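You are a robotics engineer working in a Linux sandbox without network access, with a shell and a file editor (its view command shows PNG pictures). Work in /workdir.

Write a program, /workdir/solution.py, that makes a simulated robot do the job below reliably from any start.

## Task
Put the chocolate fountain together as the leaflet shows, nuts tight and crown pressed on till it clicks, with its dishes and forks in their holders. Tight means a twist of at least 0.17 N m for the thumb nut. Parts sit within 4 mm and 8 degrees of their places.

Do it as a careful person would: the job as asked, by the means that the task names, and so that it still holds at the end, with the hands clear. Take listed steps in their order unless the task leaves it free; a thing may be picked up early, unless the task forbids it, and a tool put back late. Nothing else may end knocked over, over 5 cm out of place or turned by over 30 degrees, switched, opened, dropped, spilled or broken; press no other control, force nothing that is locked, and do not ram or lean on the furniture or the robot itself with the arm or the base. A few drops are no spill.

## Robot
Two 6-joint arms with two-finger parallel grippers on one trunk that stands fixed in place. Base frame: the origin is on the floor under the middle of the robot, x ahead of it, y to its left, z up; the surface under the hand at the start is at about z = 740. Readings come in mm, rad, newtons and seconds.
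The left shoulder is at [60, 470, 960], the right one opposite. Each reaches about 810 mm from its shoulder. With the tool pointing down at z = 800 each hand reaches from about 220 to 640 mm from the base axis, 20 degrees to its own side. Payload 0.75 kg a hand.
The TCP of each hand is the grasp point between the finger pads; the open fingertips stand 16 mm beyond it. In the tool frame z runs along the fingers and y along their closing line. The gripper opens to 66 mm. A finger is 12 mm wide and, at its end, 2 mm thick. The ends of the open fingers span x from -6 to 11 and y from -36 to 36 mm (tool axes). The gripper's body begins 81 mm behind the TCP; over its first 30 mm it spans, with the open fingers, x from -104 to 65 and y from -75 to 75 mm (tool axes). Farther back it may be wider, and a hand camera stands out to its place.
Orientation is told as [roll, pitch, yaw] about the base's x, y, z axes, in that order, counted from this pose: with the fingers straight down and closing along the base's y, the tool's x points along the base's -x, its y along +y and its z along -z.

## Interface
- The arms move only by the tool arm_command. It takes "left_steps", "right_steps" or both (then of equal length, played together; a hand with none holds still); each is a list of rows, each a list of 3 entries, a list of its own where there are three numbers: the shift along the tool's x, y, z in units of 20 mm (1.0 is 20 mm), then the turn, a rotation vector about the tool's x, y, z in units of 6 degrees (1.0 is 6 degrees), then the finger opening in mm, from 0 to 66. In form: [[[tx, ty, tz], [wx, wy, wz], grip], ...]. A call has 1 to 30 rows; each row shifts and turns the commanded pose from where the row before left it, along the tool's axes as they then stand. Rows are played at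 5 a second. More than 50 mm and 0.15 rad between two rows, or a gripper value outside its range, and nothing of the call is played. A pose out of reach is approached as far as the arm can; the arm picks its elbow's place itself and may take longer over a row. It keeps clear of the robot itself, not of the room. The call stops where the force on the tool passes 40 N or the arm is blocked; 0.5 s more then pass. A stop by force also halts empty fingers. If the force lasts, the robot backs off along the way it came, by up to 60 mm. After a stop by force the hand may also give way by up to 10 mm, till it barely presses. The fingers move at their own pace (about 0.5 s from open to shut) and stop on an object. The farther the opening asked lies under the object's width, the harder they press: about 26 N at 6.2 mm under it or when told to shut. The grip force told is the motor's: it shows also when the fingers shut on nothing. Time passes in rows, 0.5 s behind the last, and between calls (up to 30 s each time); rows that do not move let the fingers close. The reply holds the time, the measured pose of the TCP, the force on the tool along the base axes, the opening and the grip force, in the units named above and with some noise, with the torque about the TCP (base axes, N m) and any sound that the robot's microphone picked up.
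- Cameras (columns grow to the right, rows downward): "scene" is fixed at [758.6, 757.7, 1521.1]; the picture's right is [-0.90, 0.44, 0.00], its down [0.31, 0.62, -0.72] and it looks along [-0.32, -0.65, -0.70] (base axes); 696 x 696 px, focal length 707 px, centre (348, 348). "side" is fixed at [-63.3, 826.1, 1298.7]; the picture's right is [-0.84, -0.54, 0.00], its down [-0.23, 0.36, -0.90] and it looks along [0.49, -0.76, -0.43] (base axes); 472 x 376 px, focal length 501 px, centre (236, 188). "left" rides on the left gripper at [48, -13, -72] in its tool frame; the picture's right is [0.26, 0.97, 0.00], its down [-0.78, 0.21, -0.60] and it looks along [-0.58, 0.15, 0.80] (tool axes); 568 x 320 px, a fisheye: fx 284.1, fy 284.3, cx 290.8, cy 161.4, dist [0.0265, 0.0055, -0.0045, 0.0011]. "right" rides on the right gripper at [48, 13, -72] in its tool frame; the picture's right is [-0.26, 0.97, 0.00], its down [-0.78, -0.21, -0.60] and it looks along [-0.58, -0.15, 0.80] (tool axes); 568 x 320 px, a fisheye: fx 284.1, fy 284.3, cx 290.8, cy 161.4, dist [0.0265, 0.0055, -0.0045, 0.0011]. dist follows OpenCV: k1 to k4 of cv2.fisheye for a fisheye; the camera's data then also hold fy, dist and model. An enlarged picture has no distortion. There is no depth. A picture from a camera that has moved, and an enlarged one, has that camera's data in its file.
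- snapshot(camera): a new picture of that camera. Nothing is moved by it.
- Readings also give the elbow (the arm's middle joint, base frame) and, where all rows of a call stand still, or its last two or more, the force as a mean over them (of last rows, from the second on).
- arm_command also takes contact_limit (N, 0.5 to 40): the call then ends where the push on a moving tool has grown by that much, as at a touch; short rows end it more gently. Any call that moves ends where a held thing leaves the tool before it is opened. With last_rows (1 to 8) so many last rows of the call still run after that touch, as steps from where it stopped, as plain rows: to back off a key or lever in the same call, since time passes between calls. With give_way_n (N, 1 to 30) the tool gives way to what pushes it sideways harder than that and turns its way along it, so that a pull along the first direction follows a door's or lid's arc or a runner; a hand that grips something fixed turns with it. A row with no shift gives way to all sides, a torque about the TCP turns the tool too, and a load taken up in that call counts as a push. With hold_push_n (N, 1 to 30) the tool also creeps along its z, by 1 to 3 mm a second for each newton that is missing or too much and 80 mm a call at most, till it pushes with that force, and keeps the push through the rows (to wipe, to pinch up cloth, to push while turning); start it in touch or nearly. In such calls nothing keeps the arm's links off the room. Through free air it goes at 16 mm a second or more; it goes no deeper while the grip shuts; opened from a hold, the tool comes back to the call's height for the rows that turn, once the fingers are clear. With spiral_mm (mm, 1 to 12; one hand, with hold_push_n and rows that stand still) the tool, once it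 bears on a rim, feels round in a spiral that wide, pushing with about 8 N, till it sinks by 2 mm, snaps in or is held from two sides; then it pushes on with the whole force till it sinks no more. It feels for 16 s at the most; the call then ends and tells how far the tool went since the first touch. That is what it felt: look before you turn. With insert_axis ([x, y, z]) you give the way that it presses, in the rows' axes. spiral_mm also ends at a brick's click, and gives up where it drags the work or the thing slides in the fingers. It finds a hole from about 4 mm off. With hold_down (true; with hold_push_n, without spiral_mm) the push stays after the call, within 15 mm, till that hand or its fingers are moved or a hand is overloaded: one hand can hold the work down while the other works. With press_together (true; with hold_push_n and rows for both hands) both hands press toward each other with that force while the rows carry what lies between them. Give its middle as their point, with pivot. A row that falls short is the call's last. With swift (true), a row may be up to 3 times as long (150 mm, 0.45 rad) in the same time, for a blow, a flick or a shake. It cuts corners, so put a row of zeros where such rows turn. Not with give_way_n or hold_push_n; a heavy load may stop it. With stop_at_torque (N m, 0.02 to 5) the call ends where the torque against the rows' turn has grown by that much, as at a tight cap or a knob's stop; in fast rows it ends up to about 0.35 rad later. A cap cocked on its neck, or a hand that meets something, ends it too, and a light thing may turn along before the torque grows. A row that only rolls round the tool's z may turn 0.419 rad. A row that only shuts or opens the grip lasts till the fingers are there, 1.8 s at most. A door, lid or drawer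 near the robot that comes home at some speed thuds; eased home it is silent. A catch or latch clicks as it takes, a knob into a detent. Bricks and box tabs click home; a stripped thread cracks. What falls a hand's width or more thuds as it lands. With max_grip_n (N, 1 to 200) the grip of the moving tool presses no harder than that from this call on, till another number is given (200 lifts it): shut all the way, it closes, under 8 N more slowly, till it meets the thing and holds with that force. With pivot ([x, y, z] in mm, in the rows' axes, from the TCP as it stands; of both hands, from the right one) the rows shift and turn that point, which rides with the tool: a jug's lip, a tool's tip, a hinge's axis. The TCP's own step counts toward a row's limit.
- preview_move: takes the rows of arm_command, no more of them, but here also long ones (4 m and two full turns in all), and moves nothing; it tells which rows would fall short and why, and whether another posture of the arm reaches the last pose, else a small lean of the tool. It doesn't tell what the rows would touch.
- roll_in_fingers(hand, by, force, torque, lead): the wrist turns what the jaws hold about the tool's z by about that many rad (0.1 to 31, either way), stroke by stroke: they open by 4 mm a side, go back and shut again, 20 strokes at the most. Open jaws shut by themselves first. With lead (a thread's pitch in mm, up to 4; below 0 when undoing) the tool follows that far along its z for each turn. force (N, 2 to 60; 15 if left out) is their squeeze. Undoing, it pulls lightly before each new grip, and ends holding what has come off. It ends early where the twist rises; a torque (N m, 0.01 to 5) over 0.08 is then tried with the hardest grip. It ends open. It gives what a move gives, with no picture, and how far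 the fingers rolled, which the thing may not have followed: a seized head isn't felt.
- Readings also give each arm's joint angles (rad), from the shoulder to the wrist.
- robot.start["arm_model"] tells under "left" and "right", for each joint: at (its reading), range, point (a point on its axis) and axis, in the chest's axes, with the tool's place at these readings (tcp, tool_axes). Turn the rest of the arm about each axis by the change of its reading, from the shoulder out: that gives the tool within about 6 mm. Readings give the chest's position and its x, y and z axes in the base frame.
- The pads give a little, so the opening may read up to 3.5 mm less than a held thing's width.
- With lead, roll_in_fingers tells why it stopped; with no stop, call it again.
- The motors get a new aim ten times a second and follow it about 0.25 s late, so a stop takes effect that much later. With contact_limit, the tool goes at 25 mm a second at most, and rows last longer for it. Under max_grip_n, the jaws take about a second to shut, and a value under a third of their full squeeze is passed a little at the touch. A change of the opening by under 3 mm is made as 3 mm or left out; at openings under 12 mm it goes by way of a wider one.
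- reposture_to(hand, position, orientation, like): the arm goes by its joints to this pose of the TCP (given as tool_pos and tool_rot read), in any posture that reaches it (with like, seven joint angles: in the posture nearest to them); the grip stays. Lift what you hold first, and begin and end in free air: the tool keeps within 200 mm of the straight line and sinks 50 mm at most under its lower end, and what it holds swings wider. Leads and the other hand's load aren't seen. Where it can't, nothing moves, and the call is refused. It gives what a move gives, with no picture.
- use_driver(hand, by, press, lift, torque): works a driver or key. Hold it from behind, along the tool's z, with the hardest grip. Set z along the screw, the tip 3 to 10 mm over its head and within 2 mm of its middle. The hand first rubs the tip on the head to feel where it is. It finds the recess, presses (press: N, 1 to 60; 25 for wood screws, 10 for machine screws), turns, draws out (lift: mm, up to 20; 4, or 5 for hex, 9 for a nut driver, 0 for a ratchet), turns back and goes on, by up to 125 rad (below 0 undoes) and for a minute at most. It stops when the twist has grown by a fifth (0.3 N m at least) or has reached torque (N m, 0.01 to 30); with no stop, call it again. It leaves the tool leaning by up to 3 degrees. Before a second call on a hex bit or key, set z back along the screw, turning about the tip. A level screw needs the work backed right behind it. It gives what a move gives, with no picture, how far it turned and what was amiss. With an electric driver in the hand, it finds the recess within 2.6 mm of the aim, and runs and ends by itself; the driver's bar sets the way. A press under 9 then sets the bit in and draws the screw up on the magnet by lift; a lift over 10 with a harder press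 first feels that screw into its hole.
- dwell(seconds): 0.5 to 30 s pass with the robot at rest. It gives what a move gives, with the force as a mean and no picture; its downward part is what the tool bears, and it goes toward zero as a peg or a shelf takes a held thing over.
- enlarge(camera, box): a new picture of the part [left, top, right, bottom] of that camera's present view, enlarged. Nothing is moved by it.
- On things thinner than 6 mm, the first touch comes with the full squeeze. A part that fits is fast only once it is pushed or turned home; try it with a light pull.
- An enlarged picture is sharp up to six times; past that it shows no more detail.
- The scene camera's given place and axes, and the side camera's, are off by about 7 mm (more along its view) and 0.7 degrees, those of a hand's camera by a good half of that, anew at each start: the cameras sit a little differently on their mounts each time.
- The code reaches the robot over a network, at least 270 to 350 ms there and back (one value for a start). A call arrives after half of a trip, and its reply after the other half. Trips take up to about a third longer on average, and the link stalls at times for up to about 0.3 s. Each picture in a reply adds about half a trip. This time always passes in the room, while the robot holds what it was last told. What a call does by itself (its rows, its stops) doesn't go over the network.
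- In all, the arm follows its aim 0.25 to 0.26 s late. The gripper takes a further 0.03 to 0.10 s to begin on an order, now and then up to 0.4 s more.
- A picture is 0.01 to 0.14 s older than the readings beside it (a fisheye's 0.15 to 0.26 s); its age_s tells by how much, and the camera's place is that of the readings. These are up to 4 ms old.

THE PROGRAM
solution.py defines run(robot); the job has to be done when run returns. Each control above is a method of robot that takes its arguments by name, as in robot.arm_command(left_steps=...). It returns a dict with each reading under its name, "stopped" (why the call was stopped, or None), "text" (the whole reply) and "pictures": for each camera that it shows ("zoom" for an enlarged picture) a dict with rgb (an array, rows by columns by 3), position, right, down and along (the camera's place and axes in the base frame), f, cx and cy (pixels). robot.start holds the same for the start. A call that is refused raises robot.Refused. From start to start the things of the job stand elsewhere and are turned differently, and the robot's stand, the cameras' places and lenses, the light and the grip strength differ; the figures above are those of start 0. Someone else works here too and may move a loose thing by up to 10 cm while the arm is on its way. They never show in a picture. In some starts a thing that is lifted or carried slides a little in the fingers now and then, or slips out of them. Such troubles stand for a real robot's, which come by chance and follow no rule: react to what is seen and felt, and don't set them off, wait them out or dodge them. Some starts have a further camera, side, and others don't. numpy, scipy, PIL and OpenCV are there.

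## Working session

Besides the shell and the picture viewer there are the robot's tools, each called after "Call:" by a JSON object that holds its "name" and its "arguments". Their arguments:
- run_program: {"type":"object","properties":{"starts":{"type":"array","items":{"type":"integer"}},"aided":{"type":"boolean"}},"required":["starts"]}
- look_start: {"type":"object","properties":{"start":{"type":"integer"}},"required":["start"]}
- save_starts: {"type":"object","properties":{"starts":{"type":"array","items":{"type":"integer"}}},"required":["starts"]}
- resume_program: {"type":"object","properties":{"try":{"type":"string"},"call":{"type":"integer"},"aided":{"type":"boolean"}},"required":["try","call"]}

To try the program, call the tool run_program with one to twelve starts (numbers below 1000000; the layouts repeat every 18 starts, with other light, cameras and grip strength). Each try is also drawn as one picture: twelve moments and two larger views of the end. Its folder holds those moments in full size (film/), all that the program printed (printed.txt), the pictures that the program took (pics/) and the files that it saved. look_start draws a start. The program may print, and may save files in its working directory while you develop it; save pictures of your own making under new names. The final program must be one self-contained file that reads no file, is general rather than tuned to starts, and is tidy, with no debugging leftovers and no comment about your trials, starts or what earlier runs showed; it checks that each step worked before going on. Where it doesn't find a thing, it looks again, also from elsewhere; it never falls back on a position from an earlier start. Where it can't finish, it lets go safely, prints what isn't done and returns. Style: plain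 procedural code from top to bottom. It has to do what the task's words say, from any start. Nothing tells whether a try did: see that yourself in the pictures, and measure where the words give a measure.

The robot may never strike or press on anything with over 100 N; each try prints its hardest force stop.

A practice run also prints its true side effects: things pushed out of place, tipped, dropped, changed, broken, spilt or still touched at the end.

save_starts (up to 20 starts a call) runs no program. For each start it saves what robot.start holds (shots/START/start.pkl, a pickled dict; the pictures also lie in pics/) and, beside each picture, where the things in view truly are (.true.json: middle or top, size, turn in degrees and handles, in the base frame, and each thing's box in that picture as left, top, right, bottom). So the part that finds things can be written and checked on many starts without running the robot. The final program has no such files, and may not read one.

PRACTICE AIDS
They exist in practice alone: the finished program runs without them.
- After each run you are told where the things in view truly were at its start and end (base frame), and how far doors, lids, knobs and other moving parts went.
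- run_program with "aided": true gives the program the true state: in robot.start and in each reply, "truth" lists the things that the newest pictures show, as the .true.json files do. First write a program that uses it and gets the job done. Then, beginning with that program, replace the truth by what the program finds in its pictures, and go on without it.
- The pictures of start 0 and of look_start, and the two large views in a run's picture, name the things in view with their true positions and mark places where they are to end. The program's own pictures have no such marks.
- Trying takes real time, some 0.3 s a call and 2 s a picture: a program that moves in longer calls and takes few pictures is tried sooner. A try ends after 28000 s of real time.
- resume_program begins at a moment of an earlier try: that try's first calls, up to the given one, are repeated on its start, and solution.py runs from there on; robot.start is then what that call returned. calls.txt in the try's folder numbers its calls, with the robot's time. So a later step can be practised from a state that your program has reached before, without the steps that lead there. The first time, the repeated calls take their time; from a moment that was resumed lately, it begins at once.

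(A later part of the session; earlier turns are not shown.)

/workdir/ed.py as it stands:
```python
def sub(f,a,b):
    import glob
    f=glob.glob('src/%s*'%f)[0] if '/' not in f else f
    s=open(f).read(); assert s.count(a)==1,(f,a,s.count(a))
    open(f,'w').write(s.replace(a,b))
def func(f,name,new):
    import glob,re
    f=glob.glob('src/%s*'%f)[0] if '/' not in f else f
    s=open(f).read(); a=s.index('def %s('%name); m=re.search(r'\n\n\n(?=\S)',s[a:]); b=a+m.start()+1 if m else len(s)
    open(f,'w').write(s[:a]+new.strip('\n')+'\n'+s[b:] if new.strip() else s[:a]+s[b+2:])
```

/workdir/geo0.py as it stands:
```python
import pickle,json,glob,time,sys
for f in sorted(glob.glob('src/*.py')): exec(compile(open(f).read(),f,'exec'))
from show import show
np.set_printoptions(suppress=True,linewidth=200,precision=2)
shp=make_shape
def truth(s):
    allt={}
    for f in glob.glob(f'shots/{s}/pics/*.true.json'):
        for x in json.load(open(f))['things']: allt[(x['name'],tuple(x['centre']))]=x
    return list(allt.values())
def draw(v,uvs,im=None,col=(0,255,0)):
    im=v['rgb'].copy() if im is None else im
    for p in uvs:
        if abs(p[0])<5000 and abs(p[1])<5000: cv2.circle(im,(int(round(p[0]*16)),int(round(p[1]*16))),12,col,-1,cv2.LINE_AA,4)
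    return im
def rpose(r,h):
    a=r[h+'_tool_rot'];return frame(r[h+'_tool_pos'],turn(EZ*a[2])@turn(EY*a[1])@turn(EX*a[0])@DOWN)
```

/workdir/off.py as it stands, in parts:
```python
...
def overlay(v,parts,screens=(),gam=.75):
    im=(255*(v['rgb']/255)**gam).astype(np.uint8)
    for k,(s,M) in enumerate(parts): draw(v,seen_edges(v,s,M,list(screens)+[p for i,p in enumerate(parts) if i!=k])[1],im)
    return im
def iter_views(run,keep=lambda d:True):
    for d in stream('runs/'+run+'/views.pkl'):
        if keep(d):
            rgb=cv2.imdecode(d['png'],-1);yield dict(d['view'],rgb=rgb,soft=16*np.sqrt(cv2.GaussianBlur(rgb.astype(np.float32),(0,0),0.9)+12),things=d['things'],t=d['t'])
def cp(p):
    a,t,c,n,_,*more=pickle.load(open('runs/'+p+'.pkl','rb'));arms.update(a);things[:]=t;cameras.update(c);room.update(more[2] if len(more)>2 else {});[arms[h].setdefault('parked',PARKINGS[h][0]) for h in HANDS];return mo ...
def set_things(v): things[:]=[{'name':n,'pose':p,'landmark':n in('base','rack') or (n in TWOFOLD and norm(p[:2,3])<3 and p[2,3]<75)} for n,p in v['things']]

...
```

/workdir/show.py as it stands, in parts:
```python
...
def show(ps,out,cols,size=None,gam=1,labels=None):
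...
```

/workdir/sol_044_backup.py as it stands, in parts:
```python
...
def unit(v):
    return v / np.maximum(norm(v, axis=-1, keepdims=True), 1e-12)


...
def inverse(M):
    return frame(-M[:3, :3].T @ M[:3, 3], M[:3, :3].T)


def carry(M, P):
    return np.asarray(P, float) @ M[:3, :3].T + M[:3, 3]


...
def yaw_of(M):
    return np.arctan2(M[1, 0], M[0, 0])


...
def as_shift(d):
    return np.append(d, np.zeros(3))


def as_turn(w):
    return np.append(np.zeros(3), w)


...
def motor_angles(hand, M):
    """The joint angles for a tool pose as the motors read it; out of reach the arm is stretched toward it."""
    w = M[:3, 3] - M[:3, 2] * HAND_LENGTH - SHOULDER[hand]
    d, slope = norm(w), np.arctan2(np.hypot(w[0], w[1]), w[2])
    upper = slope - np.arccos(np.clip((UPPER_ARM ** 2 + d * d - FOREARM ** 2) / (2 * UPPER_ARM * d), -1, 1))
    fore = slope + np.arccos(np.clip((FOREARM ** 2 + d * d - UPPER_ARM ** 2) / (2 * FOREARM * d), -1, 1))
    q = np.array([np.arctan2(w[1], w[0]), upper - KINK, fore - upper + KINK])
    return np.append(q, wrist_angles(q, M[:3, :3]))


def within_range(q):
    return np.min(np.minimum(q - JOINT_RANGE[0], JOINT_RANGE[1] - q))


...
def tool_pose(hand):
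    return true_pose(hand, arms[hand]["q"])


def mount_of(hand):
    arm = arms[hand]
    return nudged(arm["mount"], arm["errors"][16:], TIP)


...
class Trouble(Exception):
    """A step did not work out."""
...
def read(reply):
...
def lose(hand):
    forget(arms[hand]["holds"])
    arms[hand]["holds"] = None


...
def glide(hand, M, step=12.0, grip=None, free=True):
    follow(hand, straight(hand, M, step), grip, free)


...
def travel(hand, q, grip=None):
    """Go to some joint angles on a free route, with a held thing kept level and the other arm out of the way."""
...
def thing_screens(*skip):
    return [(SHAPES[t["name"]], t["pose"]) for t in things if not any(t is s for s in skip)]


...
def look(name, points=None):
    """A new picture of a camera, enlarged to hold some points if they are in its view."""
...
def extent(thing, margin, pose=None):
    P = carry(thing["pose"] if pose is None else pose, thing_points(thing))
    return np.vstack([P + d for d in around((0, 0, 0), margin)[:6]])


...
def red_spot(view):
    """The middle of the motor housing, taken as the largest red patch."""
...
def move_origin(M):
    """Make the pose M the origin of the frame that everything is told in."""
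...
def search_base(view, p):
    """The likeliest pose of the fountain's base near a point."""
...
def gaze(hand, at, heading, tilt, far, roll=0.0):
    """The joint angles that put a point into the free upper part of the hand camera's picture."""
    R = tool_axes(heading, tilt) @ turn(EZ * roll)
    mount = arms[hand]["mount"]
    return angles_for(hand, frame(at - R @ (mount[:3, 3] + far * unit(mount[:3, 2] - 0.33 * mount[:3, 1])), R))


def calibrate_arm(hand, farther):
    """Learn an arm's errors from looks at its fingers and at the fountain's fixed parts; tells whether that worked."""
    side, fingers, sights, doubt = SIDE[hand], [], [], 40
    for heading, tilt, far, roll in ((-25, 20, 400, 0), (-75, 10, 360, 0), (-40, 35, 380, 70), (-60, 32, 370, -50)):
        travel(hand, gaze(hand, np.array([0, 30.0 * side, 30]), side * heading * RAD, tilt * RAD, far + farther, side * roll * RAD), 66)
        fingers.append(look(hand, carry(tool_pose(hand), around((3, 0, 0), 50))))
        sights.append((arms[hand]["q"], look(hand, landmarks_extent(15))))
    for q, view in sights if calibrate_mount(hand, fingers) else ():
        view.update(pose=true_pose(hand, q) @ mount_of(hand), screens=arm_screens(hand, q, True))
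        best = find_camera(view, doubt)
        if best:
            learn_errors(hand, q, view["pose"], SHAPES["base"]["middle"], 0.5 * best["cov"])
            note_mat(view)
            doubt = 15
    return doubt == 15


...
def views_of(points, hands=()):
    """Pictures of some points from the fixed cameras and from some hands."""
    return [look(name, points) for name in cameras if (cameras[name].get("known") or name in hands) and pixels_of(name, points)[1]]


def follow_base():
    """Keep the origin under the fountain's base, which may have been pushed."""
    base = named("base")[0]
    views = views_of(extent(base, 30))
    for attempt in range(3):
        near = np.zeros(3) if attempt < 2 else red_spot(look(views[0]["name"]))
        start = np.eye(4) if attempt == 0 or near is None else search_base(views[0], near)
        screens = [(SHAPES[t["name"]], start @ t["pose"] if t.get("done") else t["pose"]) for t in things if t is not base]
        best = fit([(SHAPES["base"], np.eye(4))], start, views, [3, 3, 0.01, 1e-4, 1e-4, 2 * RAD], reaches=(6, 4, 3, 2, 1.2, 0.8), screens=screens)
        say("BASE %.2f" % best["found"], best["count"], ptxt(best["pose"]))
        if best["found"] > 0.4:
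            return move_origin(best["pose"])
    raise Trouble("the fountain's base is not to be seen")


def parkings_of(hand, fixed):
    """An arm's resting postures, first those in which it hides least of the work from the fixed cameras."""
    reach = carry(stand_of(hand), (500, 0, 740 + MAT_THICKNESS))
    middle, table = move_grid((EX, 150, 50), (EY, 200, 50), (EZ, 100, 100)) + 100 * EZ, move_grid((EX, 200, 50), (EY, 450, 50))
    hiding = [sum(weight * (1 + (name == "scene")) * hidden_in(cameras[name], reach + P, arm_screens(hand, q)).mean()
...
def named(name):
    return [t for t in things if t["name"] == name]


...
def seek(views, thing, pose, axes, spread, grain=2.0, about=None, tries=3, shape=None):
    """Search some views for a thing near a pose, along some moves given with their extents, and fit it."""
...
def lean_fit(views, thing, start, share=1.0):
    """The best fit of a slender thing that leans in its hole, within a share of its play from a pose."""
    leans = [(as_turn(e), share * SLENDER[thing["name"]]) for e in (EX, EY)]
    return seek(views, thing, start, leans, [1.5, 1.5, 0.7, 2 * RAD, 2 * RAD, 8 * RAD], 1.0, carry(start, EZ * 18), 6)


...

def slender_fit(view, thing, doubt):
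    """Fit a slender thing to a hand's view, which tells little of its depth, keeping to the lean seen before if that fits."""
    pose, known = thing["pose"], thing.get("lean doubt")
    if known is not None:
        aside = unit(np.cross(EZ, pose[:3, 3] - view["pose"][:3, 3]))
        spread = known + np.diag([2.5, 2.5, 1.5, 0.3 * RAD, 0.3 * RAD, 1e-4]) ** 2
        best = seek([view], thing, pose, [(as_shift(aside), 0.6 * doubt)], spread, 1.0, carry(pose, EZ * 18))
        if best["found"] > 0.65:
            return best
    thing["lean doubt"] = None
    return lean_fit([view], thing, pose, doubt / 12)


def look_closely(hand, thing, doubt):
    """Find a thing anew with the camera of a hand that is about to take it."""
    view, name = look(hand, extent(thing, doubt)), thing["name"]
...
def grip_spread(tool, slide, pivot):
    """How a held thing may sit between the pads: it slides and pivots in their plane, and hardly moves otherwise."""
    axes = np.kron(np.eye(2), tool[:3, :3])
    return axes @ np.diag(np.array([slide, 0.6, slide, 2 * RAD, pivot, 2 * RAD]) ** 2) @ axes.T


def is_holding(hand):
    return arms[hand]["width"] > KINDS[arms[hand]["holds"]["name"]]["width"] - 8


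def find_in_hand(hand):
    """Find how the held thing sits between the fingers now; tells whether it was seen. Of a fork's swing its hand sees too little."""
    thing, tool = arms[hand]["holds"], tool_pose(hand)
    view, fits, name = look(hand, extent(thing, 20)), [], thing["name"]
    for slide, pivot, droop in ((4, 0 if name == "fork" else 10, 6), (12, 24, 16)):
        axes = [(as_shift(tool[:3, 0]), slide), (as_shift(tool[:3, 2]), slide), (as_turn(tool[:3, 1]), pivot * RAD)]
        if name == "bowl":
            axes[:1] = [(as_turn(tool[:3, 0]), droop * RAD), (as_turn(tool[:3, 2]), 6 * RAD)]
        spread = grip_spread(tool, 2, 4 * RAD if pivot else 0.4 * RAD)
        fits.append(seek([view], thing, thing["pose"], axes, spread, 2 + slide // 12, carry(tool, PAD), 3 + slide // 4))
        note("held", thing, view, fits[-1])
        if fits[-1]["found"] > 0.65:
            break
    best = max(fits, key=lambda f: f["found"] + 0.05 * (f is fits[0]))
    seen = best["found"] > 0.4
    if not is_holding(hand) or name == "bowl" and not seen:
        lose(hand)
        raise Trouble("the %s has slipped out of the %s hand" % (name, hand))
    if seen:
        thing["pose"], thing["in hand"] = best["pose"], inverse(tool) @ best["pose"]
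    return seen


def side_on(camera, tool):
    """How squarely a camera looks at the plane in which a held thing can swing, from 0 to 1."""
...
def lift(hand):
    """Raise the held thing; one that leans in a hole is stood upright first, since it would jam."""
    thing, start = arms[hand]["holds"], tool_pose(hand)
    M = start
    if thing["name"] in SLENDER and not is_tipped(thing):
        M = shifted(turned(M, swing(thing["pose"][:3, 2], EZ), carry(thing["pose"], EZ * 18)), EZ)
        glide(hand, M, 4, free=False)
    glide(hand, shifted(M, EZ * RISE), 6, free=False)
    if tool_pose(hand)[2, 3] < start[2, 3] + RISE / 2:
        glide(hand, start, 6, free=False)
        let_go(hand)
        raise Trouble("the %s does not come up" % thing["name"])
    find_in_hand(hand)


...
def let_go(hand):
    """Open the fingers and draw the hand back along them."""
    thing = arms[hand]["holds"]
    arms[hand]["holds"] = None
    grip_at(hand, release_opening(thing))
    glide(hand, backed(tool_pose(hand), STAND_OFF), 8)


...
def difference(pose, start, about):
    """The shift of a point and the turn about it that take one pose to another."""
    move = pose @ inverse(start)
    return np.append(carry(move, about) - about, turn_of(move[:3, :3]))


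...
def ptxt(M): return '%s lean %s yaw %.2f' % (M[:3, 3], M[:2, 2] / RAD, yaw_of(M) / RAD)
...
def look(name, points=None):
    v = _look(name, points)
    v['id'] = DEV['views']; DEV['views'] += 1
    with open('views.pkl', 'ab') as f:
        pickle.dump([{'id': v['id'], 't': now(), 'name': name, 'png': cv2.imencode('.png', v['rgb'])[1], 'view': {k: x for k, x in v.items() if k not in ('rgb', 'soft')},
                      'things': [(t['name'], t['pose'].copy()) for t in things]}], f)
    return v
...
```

View /workdir/pics/m1.png

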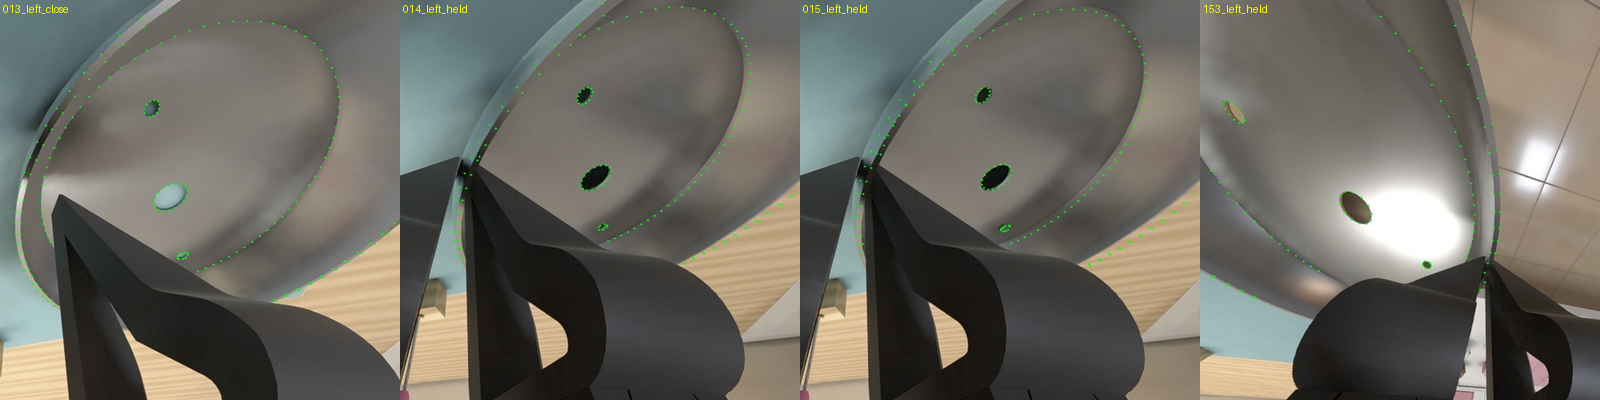

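```bash
cd /workdir && cp -r src src_ctx11 && cat src/30_vision.py | sed -n 95,286p
```

```text
def hidden_in(view, P, screens):
    hidden = np.zeros(len(P), bool)
    eye = view["pose"][:3, 3]
    rays = unit(P - eye)
    for shape, pose in screens:
        near = ~hidden & (norm(np.cross(rays, carry(pose, shape["middle"]) - eye), axis=1) < shape["size"])
        if near.any():
            back = inverse(pose)
            hidden[near] = hidden_by(shape, carry(back, P[near]), carry(back, eye))
    return hidden


def edge_points(shape, eye, step):
    """Points along a shape's edges and outlines as seen from an eye, their directions and their edge's number."""
    P, D, which = [], [], []

    def add(points, directions):
        which.append(np.full(len(points), len(P)))
        P.append(points)
        D.append(np.broadcast_to(directions, points.shape))

    def add_line(a, b):
        n = int(np.clip(norm(b - a) / step, 1, 30))
        add(a + (np.arange(n)[:, None] + 0.5) / n * (b - a), unit(b - a))

    for x, y, r, z in shape["rings"]:
        a = np.linspace(0, 2 * np.pi, int(np.clip(2 * np.pi * r / step, 12, 90)), endpoint=False)
        c, s = np.cos(a), np.sin(a)
        add(np.stack([x + r * c, y + r * s, z + 0 * c], 1), np.stack([-s, c, 0 * c], 1))
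    for x, y, r0, z0, r1, z1 in shape["sides"]:
        cos = (r0 + (r1 - r0) / (z1 - z0) * (eye[2] - z0)) / max(np.hypot(eye[0] - x, eye[1] - y), 1e-6)
        for sign in (-1, 1) if abs(cos) < 0.9 else ():
            a = np.arctan2(eye[1] - y, eye[0] - x) + sign * np.arccos(cos)
            out = np.array([np.cos(a), np.sin(a), 0])
            add_line(np.array([x, y, z0]) + r0 * out, np.array([x, y, z1]) + r1 * out)
    for a, b in shape["lines"]:
        add_line(a, b)
    return np.concatenate(P), np.concatenate(D), np.concatenate(which)


def seen_edges(view, shape, pose, screens=(), spacing=7):
    """The edge points of a shape at a pose that a view should show: own-frame points, pixels and pixel normals."""
    eye = carry(inverse(pose), view["pose"][:3, 3])
    P, D, which = edge_points(shape, eye, spacing / px_per_mm(view, carry(pose, shape["middle"])))
    W = carry(pose, P)
    uv = project(view, W)
    keep = in_picture(view, uv) & ((W - view["pose"][:3, 3]) @ view["pose"][:3, 2] > 10)
    keep[keep] = ~hidden_by(shape, P[keep], eye)
    keep[keep] = ~hidden_in(view, W[keep], list(screens) + view["screens"])
    cells = np.round(uv[keep] / (0.7 * spacing)) @ [1e3, 1e6] + which[keep]
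    keep[keep] = np.isin(np.arange(len(cells)), np.unique(cells, return_index=True)[1])
    along = unit(project(view, W[keep] + 0.2 * D[keep] @ pose[:3, :3].T) - uv[keep])
    return P[keep], uv[keep], along[:, ::-1] * [1, -1], which[keep]


# ---------------------------------------------------------------- fitting a shape to edges

def edge_strength(view, uv, normal, reach, width=2):
    """Strength of the colour change across each point's normal, at whole pixels from -reach to reach."""
    across = np.arange(-reach - 1, reach + 2)[None, :, None, None] * normal[:, None, None]
    along = np.linspace(-width, width, 3)[None, None, :, None] * (normal[:, ::-1] * [1, -1])[:, None, None]
    colours = pixels(view["soft"], uv[:, None, None] + across + along).mean(2)
    return norm(colours[:, 2:] - colours[:, :-2], axis=2) / 2


def nearest_edges(view, uv, normal, reach):
    """For each point the offset of the likeliest edge along its normal, and how distinct that edge is (0 to 1)."""
    g = edge_strength(view, uv, normal, reach + 1)
    left, mid, right = g[:, :-2], g[:, 1:-1], g[:, 2:]
    offsets = np.arange(-reach, reach + 1)
    distinct = mid ** 2 / (mid ** 2 + 2.5 ** 2) * (mid >= left) * (mid > right)
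    best = (distinct * mid ** 0.5 * np.exp(-1.5 * (offsets / reach) ** 2)).argmax(1)
    i = np.arange(len(uv))
    curve = np.minimum(left[i, best] - 2 * mid[i, best] + right[i, best], -1e-6)
    return offsets[best] + np.clip(0.5 * (left[i, best] - right[i, best]) / curve, -0.5, 0.5), distinct[i, best]


def nudged(pose, x, about):
    """The pose after a shift x[:3] and a turn x[3:] about a point."""
    return shifted(turned(pose, x[3:], about), x[:3])


def pixel_rates(view, W, about):
    """How the pixels of points move with a shift and a turn about a point: n x 2 x 6."""
    uv = project(view, W)
    J = np.stack([(project(view, W + 0.05 * e) - uv) / 0.05 for e in np.eye(3)], 2)
    return np.concatenate([J, np.cross((W - about)[:, None], J)], 2)


def edge_maps(view, tolerance):
    """For eight directions, where the picture has an edge across that direction within some pixels."""
    level = int(np.clip(np.log2(max(tolerance, 1) / 1.5), 0, 2))
    if ("maps", level) not in view:
        image = view["soft"]
        for _ in range(max(level - 1, 0)):
            image = cv2.pyrDown(image)
        gx, gy = cv2.Sobel(image, -1, 1, 0) / 8, cv2.Sobel(image, -1, 0, 1) / 8
        g = [norm(gx * np.float32(np.cos(a)) + gy * np.float32(np.sin(a)), axis=2) for a in np.arange(8) * np.pi / 8]
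        maps = []
        for k in range(8):
            own = np.maximum(g[k] - 1.5 * g[k - 4], 0) ** 2
            own = cv2.GaussianBlur(own / (own + 2.5 ** 2), (0, 0), 1.0)
            maps.append(cv2.GaussianBlur(cv2.dilate(own, np.ones((3, 3))), (0, 0), 1.0 + 0.8 * (level > 0)))
        view["maps", level] = np.stack(maps)
    return view["maps", level], 2 ** max(level - 1, 0)


def direction_of(normal):
    return np.round(np.arctan2(normal[:, 1], normal[:, 0]) * 8 / np.pi).astype(int) % 8


def vote(view, shape, pose, moves, about, grain, screens=(), most=260):
    """How well the shape's edges meet the picture's after each of many small moves; grain (mm) is their spacing."""
    P, uv, normal, _ = seen_edges(view, shape, pose, screens)
    if len(P) < 8:
        return np.zeros(len(moves))
    some = slice(None, None, int(np.ceil(len(P) / most)))
    P, uv, normal = P[some], uv[some], normal[some]
    maps, shrink = edge_maps(view, grain * px_per_mm(view, carry(pose, shape["middle"])))
    J = pixel_rates(view, carry(pose, P), about).astype(np.float32)
    col, row = (np.clip(((uv[:, k:k + 1] + J[:, k] @ moves.T.astype(np.float32)) / shrink + 0.5).astype(np.int32),
                        0, maps.shape[2 - k] - 1) for k in (0, 1))
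    return maps[direction_of(normal)[:, None], row, col].sum(0) / (len(P) + 15)


def move_grid(*axes):
    """All sums of multiples of some moves; each axis is (move as six numbers, extent, step)."""
    ticks = [np.arange(-int(np.ceil(extent / step)), int(np.ceil(extent / step)) + 1) * step for _, extent, step in axes]
    return np.stack(np.meshgrid(*ticks, indexing="ij"), -1).reshape(-1, len(axes)) @ np.array([a[0] for a in axes])


def as_shift(d):
    return np.append(d, np.zeros(3))


def as_turn(w):
    return np.append(np.zeros(3), w)


def best_moves(moves, scores, count, apart, lever):
    """The best-scoring moves that differ from each other; lever (mm) weighs turns against shifts."""
    scores, weights, found = scores.copy(), np.repeat([1.0, lever], 3), []
    while len(found) < count and scores.max() > 0:
        found.append(moves[scores.argmax()])
        scores[norm((moves - found[-1]) * weights, axis=1) < apart] = 0
    return found


def fit(parts, pose, views, spread, about=None, reaches=(3, 2, 1.2, 0.8, 0.6), screens=(), prior=None):
    """Fit a rigid group of shapes, given as (shape, pose within the group), to the edges in some views.

    spread is how far the pose may be from the prior (three shifts and three turns about a point, or their covariance).
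    Gives the pose, the share
    of edge points that were found, their number, and the remaining uncertainty as a covariance."""
    prior = pose if prior is None else prior
    anchor = parts[0][0]["middle"] if about is None else carry(inverse(pose), about)
    stiffness = np.linalg.inv(spread) if np.ndim(spread) == 2 else np.diag(1 / np.array(spread, float) ** 2)
    found, count, H = 0.0, 0, stiffness
    for reach in reaches:
        about = carry(pose, anchor)
        rows = []
        for view in views:
            own = []
            for k, (shape, within) in enumerate(parts):
                others = [(s, pose @ M) for i, (s, M) in enumerate(parts) if i != k]
                P, uv, normal, _ = seen_edges(view, shape, pose @ within, others + list(screens))
                if len(P):
                    W = carry(pose @ within, P)
                    scale = view["f"][0] / norm(W - view["pose"][:3, 3], axis=1)
                    span = max(2, int(round(reach * np.median(scale))))
                    offset, distinct = nearest_edges(view, uv, normal, span)
                    J = np.einsum("ni,nij->nj", normal, pixel_rates(view, W, about))
                    own.append(np.column_stack([J, offset, distinct, 0 * offset + max(0.6, span / 3), np.hypot(0.4, view["doubt"] * scale)]))
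            if own:
                own = np.vstack(own)
                own[:, 9] *= np.sqrt(1 + len(own) / 10)
                rows.append(own)
        if not rows:
            return {"pose": pose, "found": 0.0, "count": 0, "cov": np.linalg.inv(stiffness)}
        rows = np.vstack(rows)
        J, (offset, distinct, slack, noise) = rows[:, :6], rows[:, 6:].T
        home = np.append(carry(prior, anchor) - about, turn_of(prior[:3, :3] @ pose[:3, :3].T))
        x = np.zeros(6)
        for wide in (2.0, 1.0, 1.0):
            weight = distinct / (1 + ((offset - J @ x) / (wide * slack)) ** 2) ** 2 / noise ** 2
            H = J.T @ (J * weight[:, None]) + stiffness
            x = np.linalg.solve(H, J.T @ (weight * offset) + stiffness @ home)
        pose = nudged(pose, x, about)
        found, count = np.mean(distinct / (1 + ((offset - J @ x) / (1.5 * slack)) ** 4)), len(rows)
    return {"pose": pose, "found": found, "count": count, "cov": np.linalg.inv(H)}
```

```bash
cd /workdir && cat > t_fix.py <<'E'
exec(open('off.py').read())
def say(*a):pass
def note(*a):pass
cp('044_start139/cp_cal')
V=[v for v in iter_views('044_start139',lambda d:150<d['t']<167)]
print([(v['id'],v['name'],v['t']) for v in V])
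v=V[-1];set_things(v);thing=named('bowl')[0]
tool=v['pose']@inverse(mount_of('left'))
def txt(b): M=b['pose'];return '%.2f n%d %s lean %s'%(b['found'],b['count'],M[:3,3],M[:2,2]/RAD)
ims=[]
for sx,sy in ((2,.6),(5,.6),(5,2)):
  for slide, pivot, droop in ((4, 10, 6), (12, 24, 16)):
    axes = [(as_turn(tool[:3, 0]), droop * RAD), (as_turn(tool[:3, 2]), 6 * RAD), (as_shift(tool[:3, 2]), slide), (as_turn(tool[:3, 1]), pivot * RAD)]
    A = np.kron(np.eye(2), tool[:3, :3])
    spread=A @ np.diag(np.array([2, sy, 2, sx * RAD, 4*RAD, 2 * RAD]) ** 2) @ A.T
    t0=time.time();b=seek([v], thing, thing["pose"], axes, spread, 2 + slide // 12, carry(tool, PAD), 3 + slide // 4)
    print(sx,sy,slide,txt(b),difference(b['pose'],thing['pose'],carry(tool,PAD))@A*np.repeat([1,57.3],3),'%.1fs'%(time.time()-t0))
    for k in range(3):
        b=fit([(SHAPES['bowl'],np.eye(4))],b['pose'],[v],[3,3,3,.07,.07,.07],carry(tool,PAD),(4,3,2,1.2,.8,.6),thing_screens(thing))
        print('    refit',txt(b),difference(b['pose'],thing['pose'],carry(tool,PAD))@A*np.repeat([1,57.3],3))
    ims.append(overlay(v,[(SHAPES['bowl'],b['pose'])]))
show(ims,'pics/m1.png',3,500)
E
python3 t_fix.py
```

```text
[(32, 'left', 153.0), (33, 'left', 165.8)]
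2 0.6 4 0.31 n140 [ 22.74 367.4   27.99] lean [5.68 5.73] [-0.49 -0.07  4.05  7.39  0.86  0.95] 0.7s
    refit 0.76 n135 [ 22.24 366.78  28.62] lean [5.52 7.91] [ 0.05  0.35  0.78  9.11 -0.5   0.74]
    refit 0.76 n135 [ 22.22 366.72  28.75] lean [5.53 7.98] [ 0.07  0.33  0.56  9.16 -0.54  0.75]
    refit 0.76 n135 [ 22.22 366.72  28.76] lean [5.53 7.98] [ 0.07  0.33  0.56  9.17 -0.54  0.75]
2 0.6 12 0.29 n147 [ 23.42 368.41  26.66] lean [3.12 5.6 ] [ 0.21  0.09  7.88  5.8  -1.15  0.66] 1.2s
    refit 0.31 n147 [ 23.04 367.91  27.5 ] lean [3.38 5.91] [ 0.35 -0.28  6.4   6.21 -1.11  0.74]
    refit 0.31 n144 [ 22.68 367.54  28.2 ] lean [3.52 6.21] [ 0.32 -0.58  5.2   6.54 -1.17  0.63]
    refit 0.32 n142 [ 22.46 367.29  28.7 ] lean [3.54 6.48] [ 0.33 -0.76  4.34  6.77 -1.3   0.57]
5 0.6 4 0.30 n140 [ 22.73 367.4   27.99] lean [5.71 5.73] [-0.51 -0.07  4.04  7.41  0.89  0.95] 0.4s
    refit 0.76 n135 [ 22.24 366.78  28.62] lean [5.52 7.91] [ 0.05  0.35  0.78  9.11 -0.5   0.74]
    refit 0.76 n136 [ 22.22 366.72  28.76] lean [5.53 7.98] [ 0.04  0.33  0.56  9.16 -0.53  0.73]
    refit 0.76 n136 [ 22.22 366.72  28.76] lean [5.53 7.98] [ 0.04  0.33  0.55  9.17 -0.53  0.73]
5 0.6 12 0.30 n147 [ 23.4  368.39  26.7 ] lean [3.12 5.62] [ 0.2   0.08  7.81  5.82 -1.16  0.65] 1.1s
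    refit 0.31 n147 [ 23.07 367.88  27.5 ] lean [3.37 5.93] [ 0.38 -0.28  6.4   6.22 -1.14  0.77]
    refit 0.31 n143 [ 22.69 367.53  28.25] lean [3.47 6.27] [ 0.36 -0.57  5.12  6.56 -1.24  0.64]
    refit 0.31 n142 [ 22.44 367.27  28.75] lean [3.52 6.55] [ 0.37 -0.76  4.23  6.81 -1.36  0.56]
5 2 4 0.30 n140 [ 22.69 367.34  28.03] lean [5.73 5.71] [-0.52 -0.15  4.    7.4   0.92  0.95] 0.5s
    refit 0.76 n135 [ 22.24 366.78  28.62] lean [5.53 7.91] [ 0.05  0.35  0.78  9.11 -0.5   0.74]
    refit 0.76 n135 [ 22.22 366.72  28.75] lean [5.53 7.98] [ 0.07  0.33  0.56  9.16 -0.54  0.75]
    refit 0.76 n135 [ 22.21 366.72  28.76] lean [5.53 7.98] [ 0.07  0.33  0.55  9.17 -0.54  0.75]
5 2 12 0.31 n139 [ 22.87 367.54  28.06] lean [6.08 5.79] [-0.37  0.31  3.54  7.67  1.15  1.15] 1.2s
    refit 0.76 n135 [ 22.24 366.77  28.64] lean [5.53 7.92] [ 0.06  0.35  0.75  9.12 -0.51  0.75]
    refit 0.76 n135 [ 22.22 366.72  28.75] lean [5.53 7.98] [ 0.07  0.33  0.56  9.16 -0.53  0.75]
    refit 0.76 n135 [ 22.22 366.72  28.76] lean [5.53 7.98] [ 0.07  0.33  0.55  9.17 -0.54  0.75]
```

View /workdir/pics/m1.png

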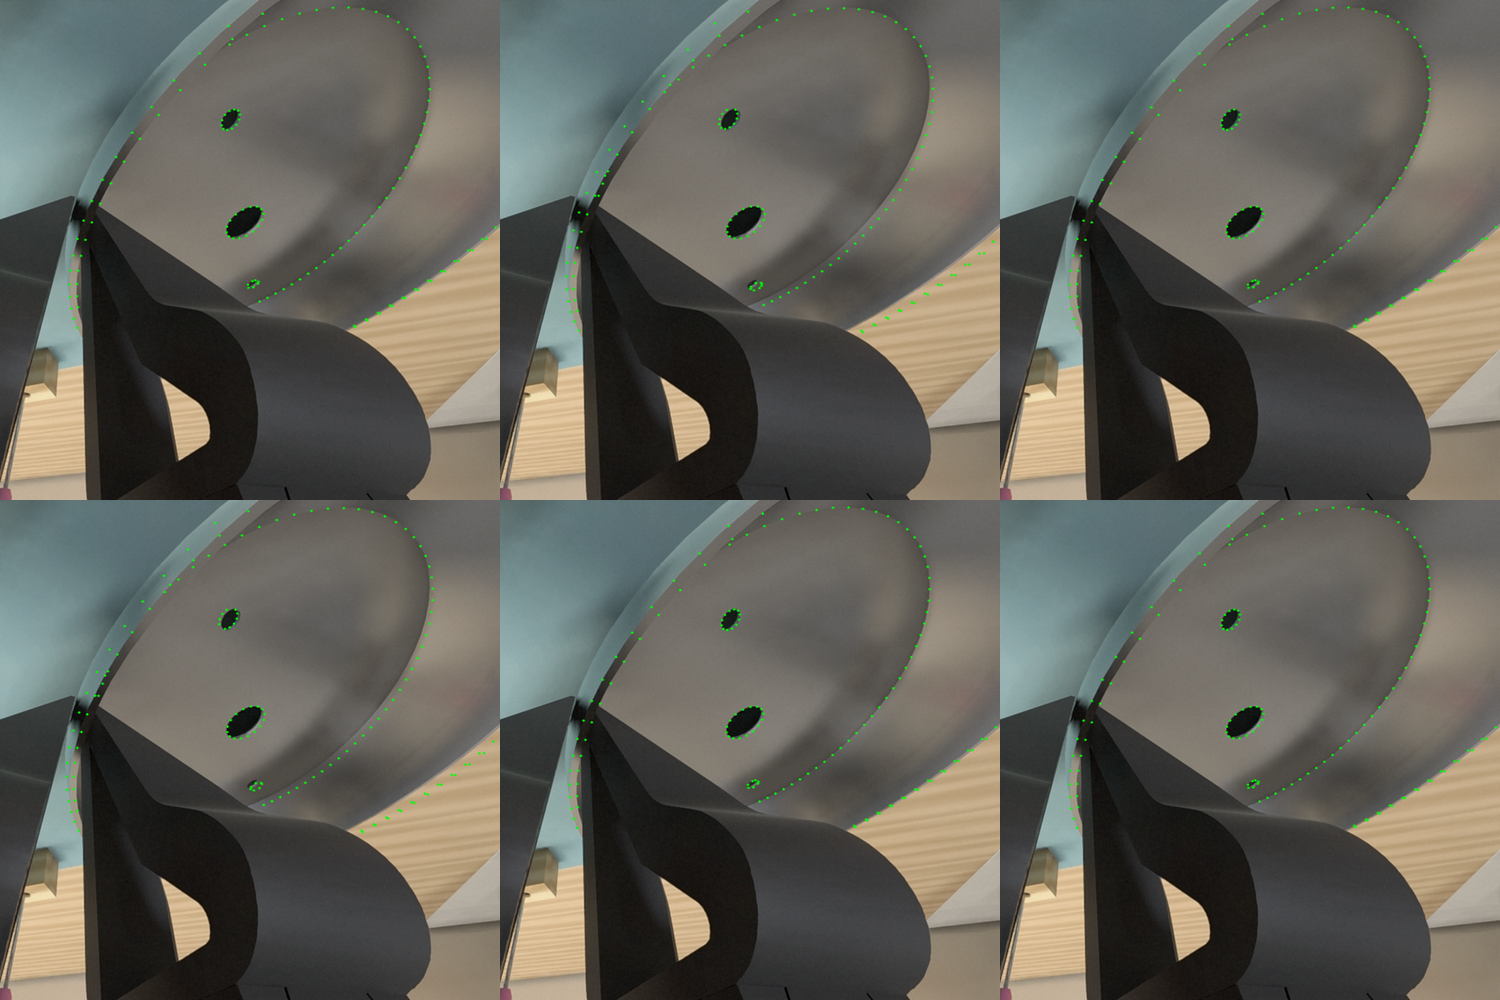

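```bash
cd /workdir && cat > e1.py <<'E'
from ed import *
sub('40','''    d, slope = norm(w), np.arctan2(np.hypot(w[0], w[1]), w[2])
    upper = slope - np.arccos(np.clip((UPPER_ARM ** 2 + d * d - FOREARM ** 2) / (2 * UPPER_ARM * d), -1, 1))
    fore = slope + np.arccos(np.clip((FOREARM ** 2 + d * d - UPPER_ARM ** 2) / (2 * FOREARM * d), -1, 1))''',
'''    d, slope = np.clip(norm(w), 50, 603.5), np.arctan2(np.hypot(w[0], w[1]), w[2])
    upper = slope - np.arccos((UPPER_ARM ** 2 + d * d - FOREARM ** 2) / (2 * UPPER_ARM * d))
    fore = slope + np.arccos((FOREARM ** 2 + d * d - UPPER_ARM ** 2) / (2 * FOREARM * d))''')
sub('40','out of reach the arm is stretched toward it.','out of reach the arm points toward it, its elbow just bent.')
sub('60','''        travel(hand, gaze(hand, np.array([0, 30.0 * side, 30]), side * heading * RAD, tilt * RAD, far + farther, side * roll * RAD), 66)
''','''        gazes = [gaze(hand, np.array([0, 30.0 * side, 30]), side * heading * RAD, (tilt + more) * RAD, far + farther, side * roll * RAD)
                 for more in range(0, 25, 3)]
        travel(hand, max(gazes, key=lambda q: min(within_range(q), 0.2)), 66)
''')
func('60','follow_base','''
def follow_base():
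    """Keep the origin under the fountain's base, which may have been pushed."""
    base, fits = named("base")[0], []
    views = views_of(extent(base, 30))
    for attempt in range(3):
        near = np.zeros(3) if attempt < 2 else red_spot(look(views[0]["name"]))
        start = np.eye(4) if attempt == 0 or near is None else search_base(views[0], near)
        for _ in range(2):
            screens = [(SHAPES[t["name"]], start @ t["pose"] if t.get("done") else t["pose"]) for t in things if t is not base]
            fits.append(fit([(SHAPES["base"], np.eye(4))], start, views, [3, 3, 0.01, 1e-4, 1e-4, 2 * RAD],
                            reaches=(6, 4, 3, 2, 1.2, 0.8), screens=screens))
            start = fits[-1]["pose"]
        best = max(fits, key=lambda f: f["found"])
        say("BASE", ["%.2f" % f["found"] for f in fits], best["count"], ptxt(best["pose"]))
        if best["found"] > (0.65, 0.5, 0.4)[attempt]:
            return move_origin(best["pose"])
    raise Trouble("the fountain's base is not to be seen")
''')
func('80','find_in_hand','''
def find_in_hand(hand):
    """Find how the held thing sits between the fingers now; tells whether it was seen. Of a fork's swing its hand sees too little."""
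    thing, tool = arms[hand]["holds"], tool_pose(hand)
    view, name = look(hand, extent(thing, 20)), thing["name"]
    best, near = {"pose": thing["pose"], "found": -1}, (4, 0 if name == "fork" else 10, 6)
    for stage, (slide, pivot, droop) in enumerate((near, (12, 24, 16), near)):
        axes = [(as_shift(tool[:3, 0]), slide), (as_shift(tool[:3, 2]), slide), (as_turn(tool[:3, 1]), pivot * RAD)]
        if name == "bowl":
            axes[:1] = [(as_turn(tool[:3, 0]), droop * RAD), (as_turn(tool[:3, 2]), 6 * RAD)]
        start, spread = best["pose"] if stage == 2 else thing["pose"], grip_spread(tool, 2, 4 * RAD if pivot else 0.4 * RAD)
        tried = seek([view], thing, start, axes, spread, 2 + slide // 12, carry(tool, PAD), 3 + slide // 4)
        note("held", thing, view, tried)
        if tried["found"] > best["found"] + 0.05:
            best = tried
        if best["found"] > 0.65:
            break
    if not is_holding(hand):
        lose(hand)
        raise Trouble("the %s has slipped out of the %s hand" % (name, hand))
    if best["found"] > 0.4:
        thing["pose"], thing["in hand"] = best["pose"], inverse(tool) @ best["pose"]
    return best["found"] > 0.4
''')
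sub('80','''> KINDS[arms[hand]["holds"]["name"]]["width"] - 8''','''> max(KINDS[arms[hand]["holds"]["name"]]["width"] - 8, 0.6)''')
sub('80','''    if tool_pose(hand)[2, 3] < start[2, 3] + RISE / 2:
        glide(hand, start, 6, free=False)
        let_go(hand)
        raise Trouble("the %s does not come up" % thing["name"])
    find_in_hand(hand)
''','''    if tool_pose(hand)[2, 3] < start[2, 3] + RISE / 2 or not find_in_hand(hand) and thing["name"] == "bowl":
        glide(hand, start, 6, free=False)
        let_go(hand)
        raise Trouble("the %s does not come up with the hand" % thing["name"])
''')
func('80','slender_fit','''
def slender_fit(view, thing, doubt):
    """Fit a slender thing to a hand's view, which tells little of its depth, keeping to the lean seen before if that fits."""
    pose, known, fits = thing["pose"], thing.get("lean doubt"), []
    moves = [(as_shift(unit(np.cross(EZ, pose[:3, 3] - view["pose"][:3, 3]))), 0.6 * doubt), (as_shift(EZ), 0.6 * doubt)]
    if known is not None:
        spread = known + np.diag([2.5, 2.5, 2, 0.3 * RAD, 0.3 * RAD, 1e-4]) ** 2
        for shape in (SHAPES[thing["name"]], dict(SHAPES[thing["name"]], lines=[])):
            fits.append(seek([view], thing, pose, moves, spread, 1.0, carry(pose, EZ * 18), shape=shape))
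            if fits[-1]["found"] > 0.65:
                return fits[-1]
    thing["lean doubt"] = None
    fits += [lean_fit([view], thing, start, doubt / 12) for start in [pose] + [f["pose"] for f in fits[-1:]]]
    return max(fits, key=lambda f: f["found"])
''')
E
python3 e1.py && cat > t_fix2.py <<'E'
exec(open('off.py').read())
def say(*a):pass
def note(*a):pass
def txt(b): M=b['pose'];return '%.2f n%d %s lean %s yaw %.1f'%(b['found'],b['count'],M[:3,3],M[:2,2]/RAD,yaw_of(M)/RAD)
cp('044_start134/cp_03')
V=[v for v in iter_views('044_start134',lambda d:1262<d['t']<1335)]
print([(v['id'],v['name'],v['t']) for v in V])
ims=[]
for v in V:
    if v['name']=='right' and int(round(v['t'])) in (1288,1333):
        set_things(v);thing=named('auger')[0];thing['lean doubt']=np.diag([.4,.4,.3,.003,.003,.05])**2
        t0=time.time();b=slender_fit(v,thing,12);print(txt(b),thing['lean doubt'] is None,'%.1fs'%(time.time()-t0));ims.append(overlay(v,[(SHAPES['auger'],b['pose'])]))
show(ims,'pics/m1.png',2,450)
E
python3 t_fix2.py; grep -h "close auger" runs/044*/log.txt | cut -c1-120 | head -24
```

```text
[(155, 'scene', 1270.1), (156, 'side', 1270.1), (157, 'scene', 1270.1), (158, 'side', 1270.1), (159, 'scene', 1270.1), (160, 'side', 1270.1), (161, 'scene', 1270.1), (162, 'side', 1270.1), (163, 'scene', 1270.1), (164, 'side', 1270.1), (165, 'right', 1288.1), (166, 'scene', 1297.7), (167, 'side', 1297.7), (168, 'scene', 1306.1), (169, 'right', 1306.1), (170, 'side', 1306.1), (171, 'scene', 1320.1), (172, 'side', 1320.1), (173, 'right', 1332.7)]
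0.80 n148 [151.44 -58.15  -4.85] lean [0.18 0.09] yaw 0.5 False 0.9s
0.68 n132 [150.9  -58.17  -5.25] lean [ 0.22 -0.39] yaw -39.9 False 0.8s
[1148] close auger right o125 0.65 n204 [150.48 -62.39  -0.06] lean [-0.1  -0.15] yaw -15.58
[1152] close auger right o126 0.69 n202 [150.34 -62.42  -0.12] lean [-0.15 -0.25] yaw -6.92
[1288] close auger right o141 0.29 n167 [153.37 -59.7   -0.21] lean [0.54 2.13] yaw 0.81
[1333] close auger right o147 0.34 n151 [153.31 -58.17  -1.  ] lean [-0.04  0.49] yaw -38.85
[1881] fallen close auger right o152 0.82 n28 [-79.2  -77.91  -1.73] lean [ 0.1  57.28] yaw -135.37
[1881] fallen close auger right o154 0.24 n256 [-114.6  -118.82   69.26] lean [ 9.08 54.73] yaw -40.60
[2043] fallen close auger right o156 0.61 n114 [-143.37  -53.42   -4.71] lean [  3.33 -34.4 ] yaw 7.42
[2122] fallen close auger left o158 0.12 n57 [ -36.97 -128.8    38.  ] lean [-42.76  34.85] yaw 27.74
[2122] fallen close auger left o160 0.09 n2 [ -46.29 -139.45   27.74] lean [-34.86  41.82] yaw -148.37
[2456] close auger right o166 0.31 n162 [153.42 -59.26  -0.54] lean [0.03 1.13] yaw -9.99
[2530] fallen close auger right o171 0.52 n258 [152.74 -61.17  27.69] lean [0.38 0.12] yaw 67.85
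[2530] fallen close auger right o173 0.40 n260 [141.31  86.01  60.19] lean [  0.11 -57.28] yaw 179.99
[2611] fallen close auger right o175 0.24 n287 [124.56  89.2   73.42] lean [  7.45 -55.77] yaw -14.63
[2611] fallen close auger right o177 0.32 n263 [135.22  93.26  26.99] lean [ -1.36 -57.07] yaw -1.54
[2823] fallen close auger right o179 0.27 n266 [ 177.12 -242.57   15.48] lean [-5.18 56.65] yaw 147.71
[3078] fallen close auger right o181 0.72 n66 [-80.2  -93.63  -1.06] lean [ 0.01 57.28] yaw 0.38
[3078] fallen close auger right o183 0.24 n271 [-84.17  22.25  27.73] lean [-16.45 -52.45] yaw 10.53
[3241] fallen close auger right o185 0.72 n117 [-144.69  -54.3    -7.3 ] lean [  3.73 -33.73] yaw -155.85
[3319] fallen close auger left o187 0.16 n248 [-89.91  29.86 169.97] lean [ 33.83 -31.92] yaw 50.50
[3319] fallen close auger left o189 0.13 n45 [-160.53   -9.24   85.04] lean [ 38.07 -39.16] yaw 43.42
[1078] close auger right o125 0.73 n177 [149.41 -62.34  -0.09] lean [-0.07 -0.01] yaw 11.57
[1081] close auger right o126 0.75 n197 [149.64 -62.16   0.22] lean [-0.13  0.03] yaw 11.86
[6356] close auger right o270 0.72 n188 [155.53 -59.07   0.  ] lean [0.15 0.19] yaw 13.18
[6359] close auger right o271 0.71 n188 [155.77 -59.02  -0.19] lean [-0.39 -0.36] yaw 13.85
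```

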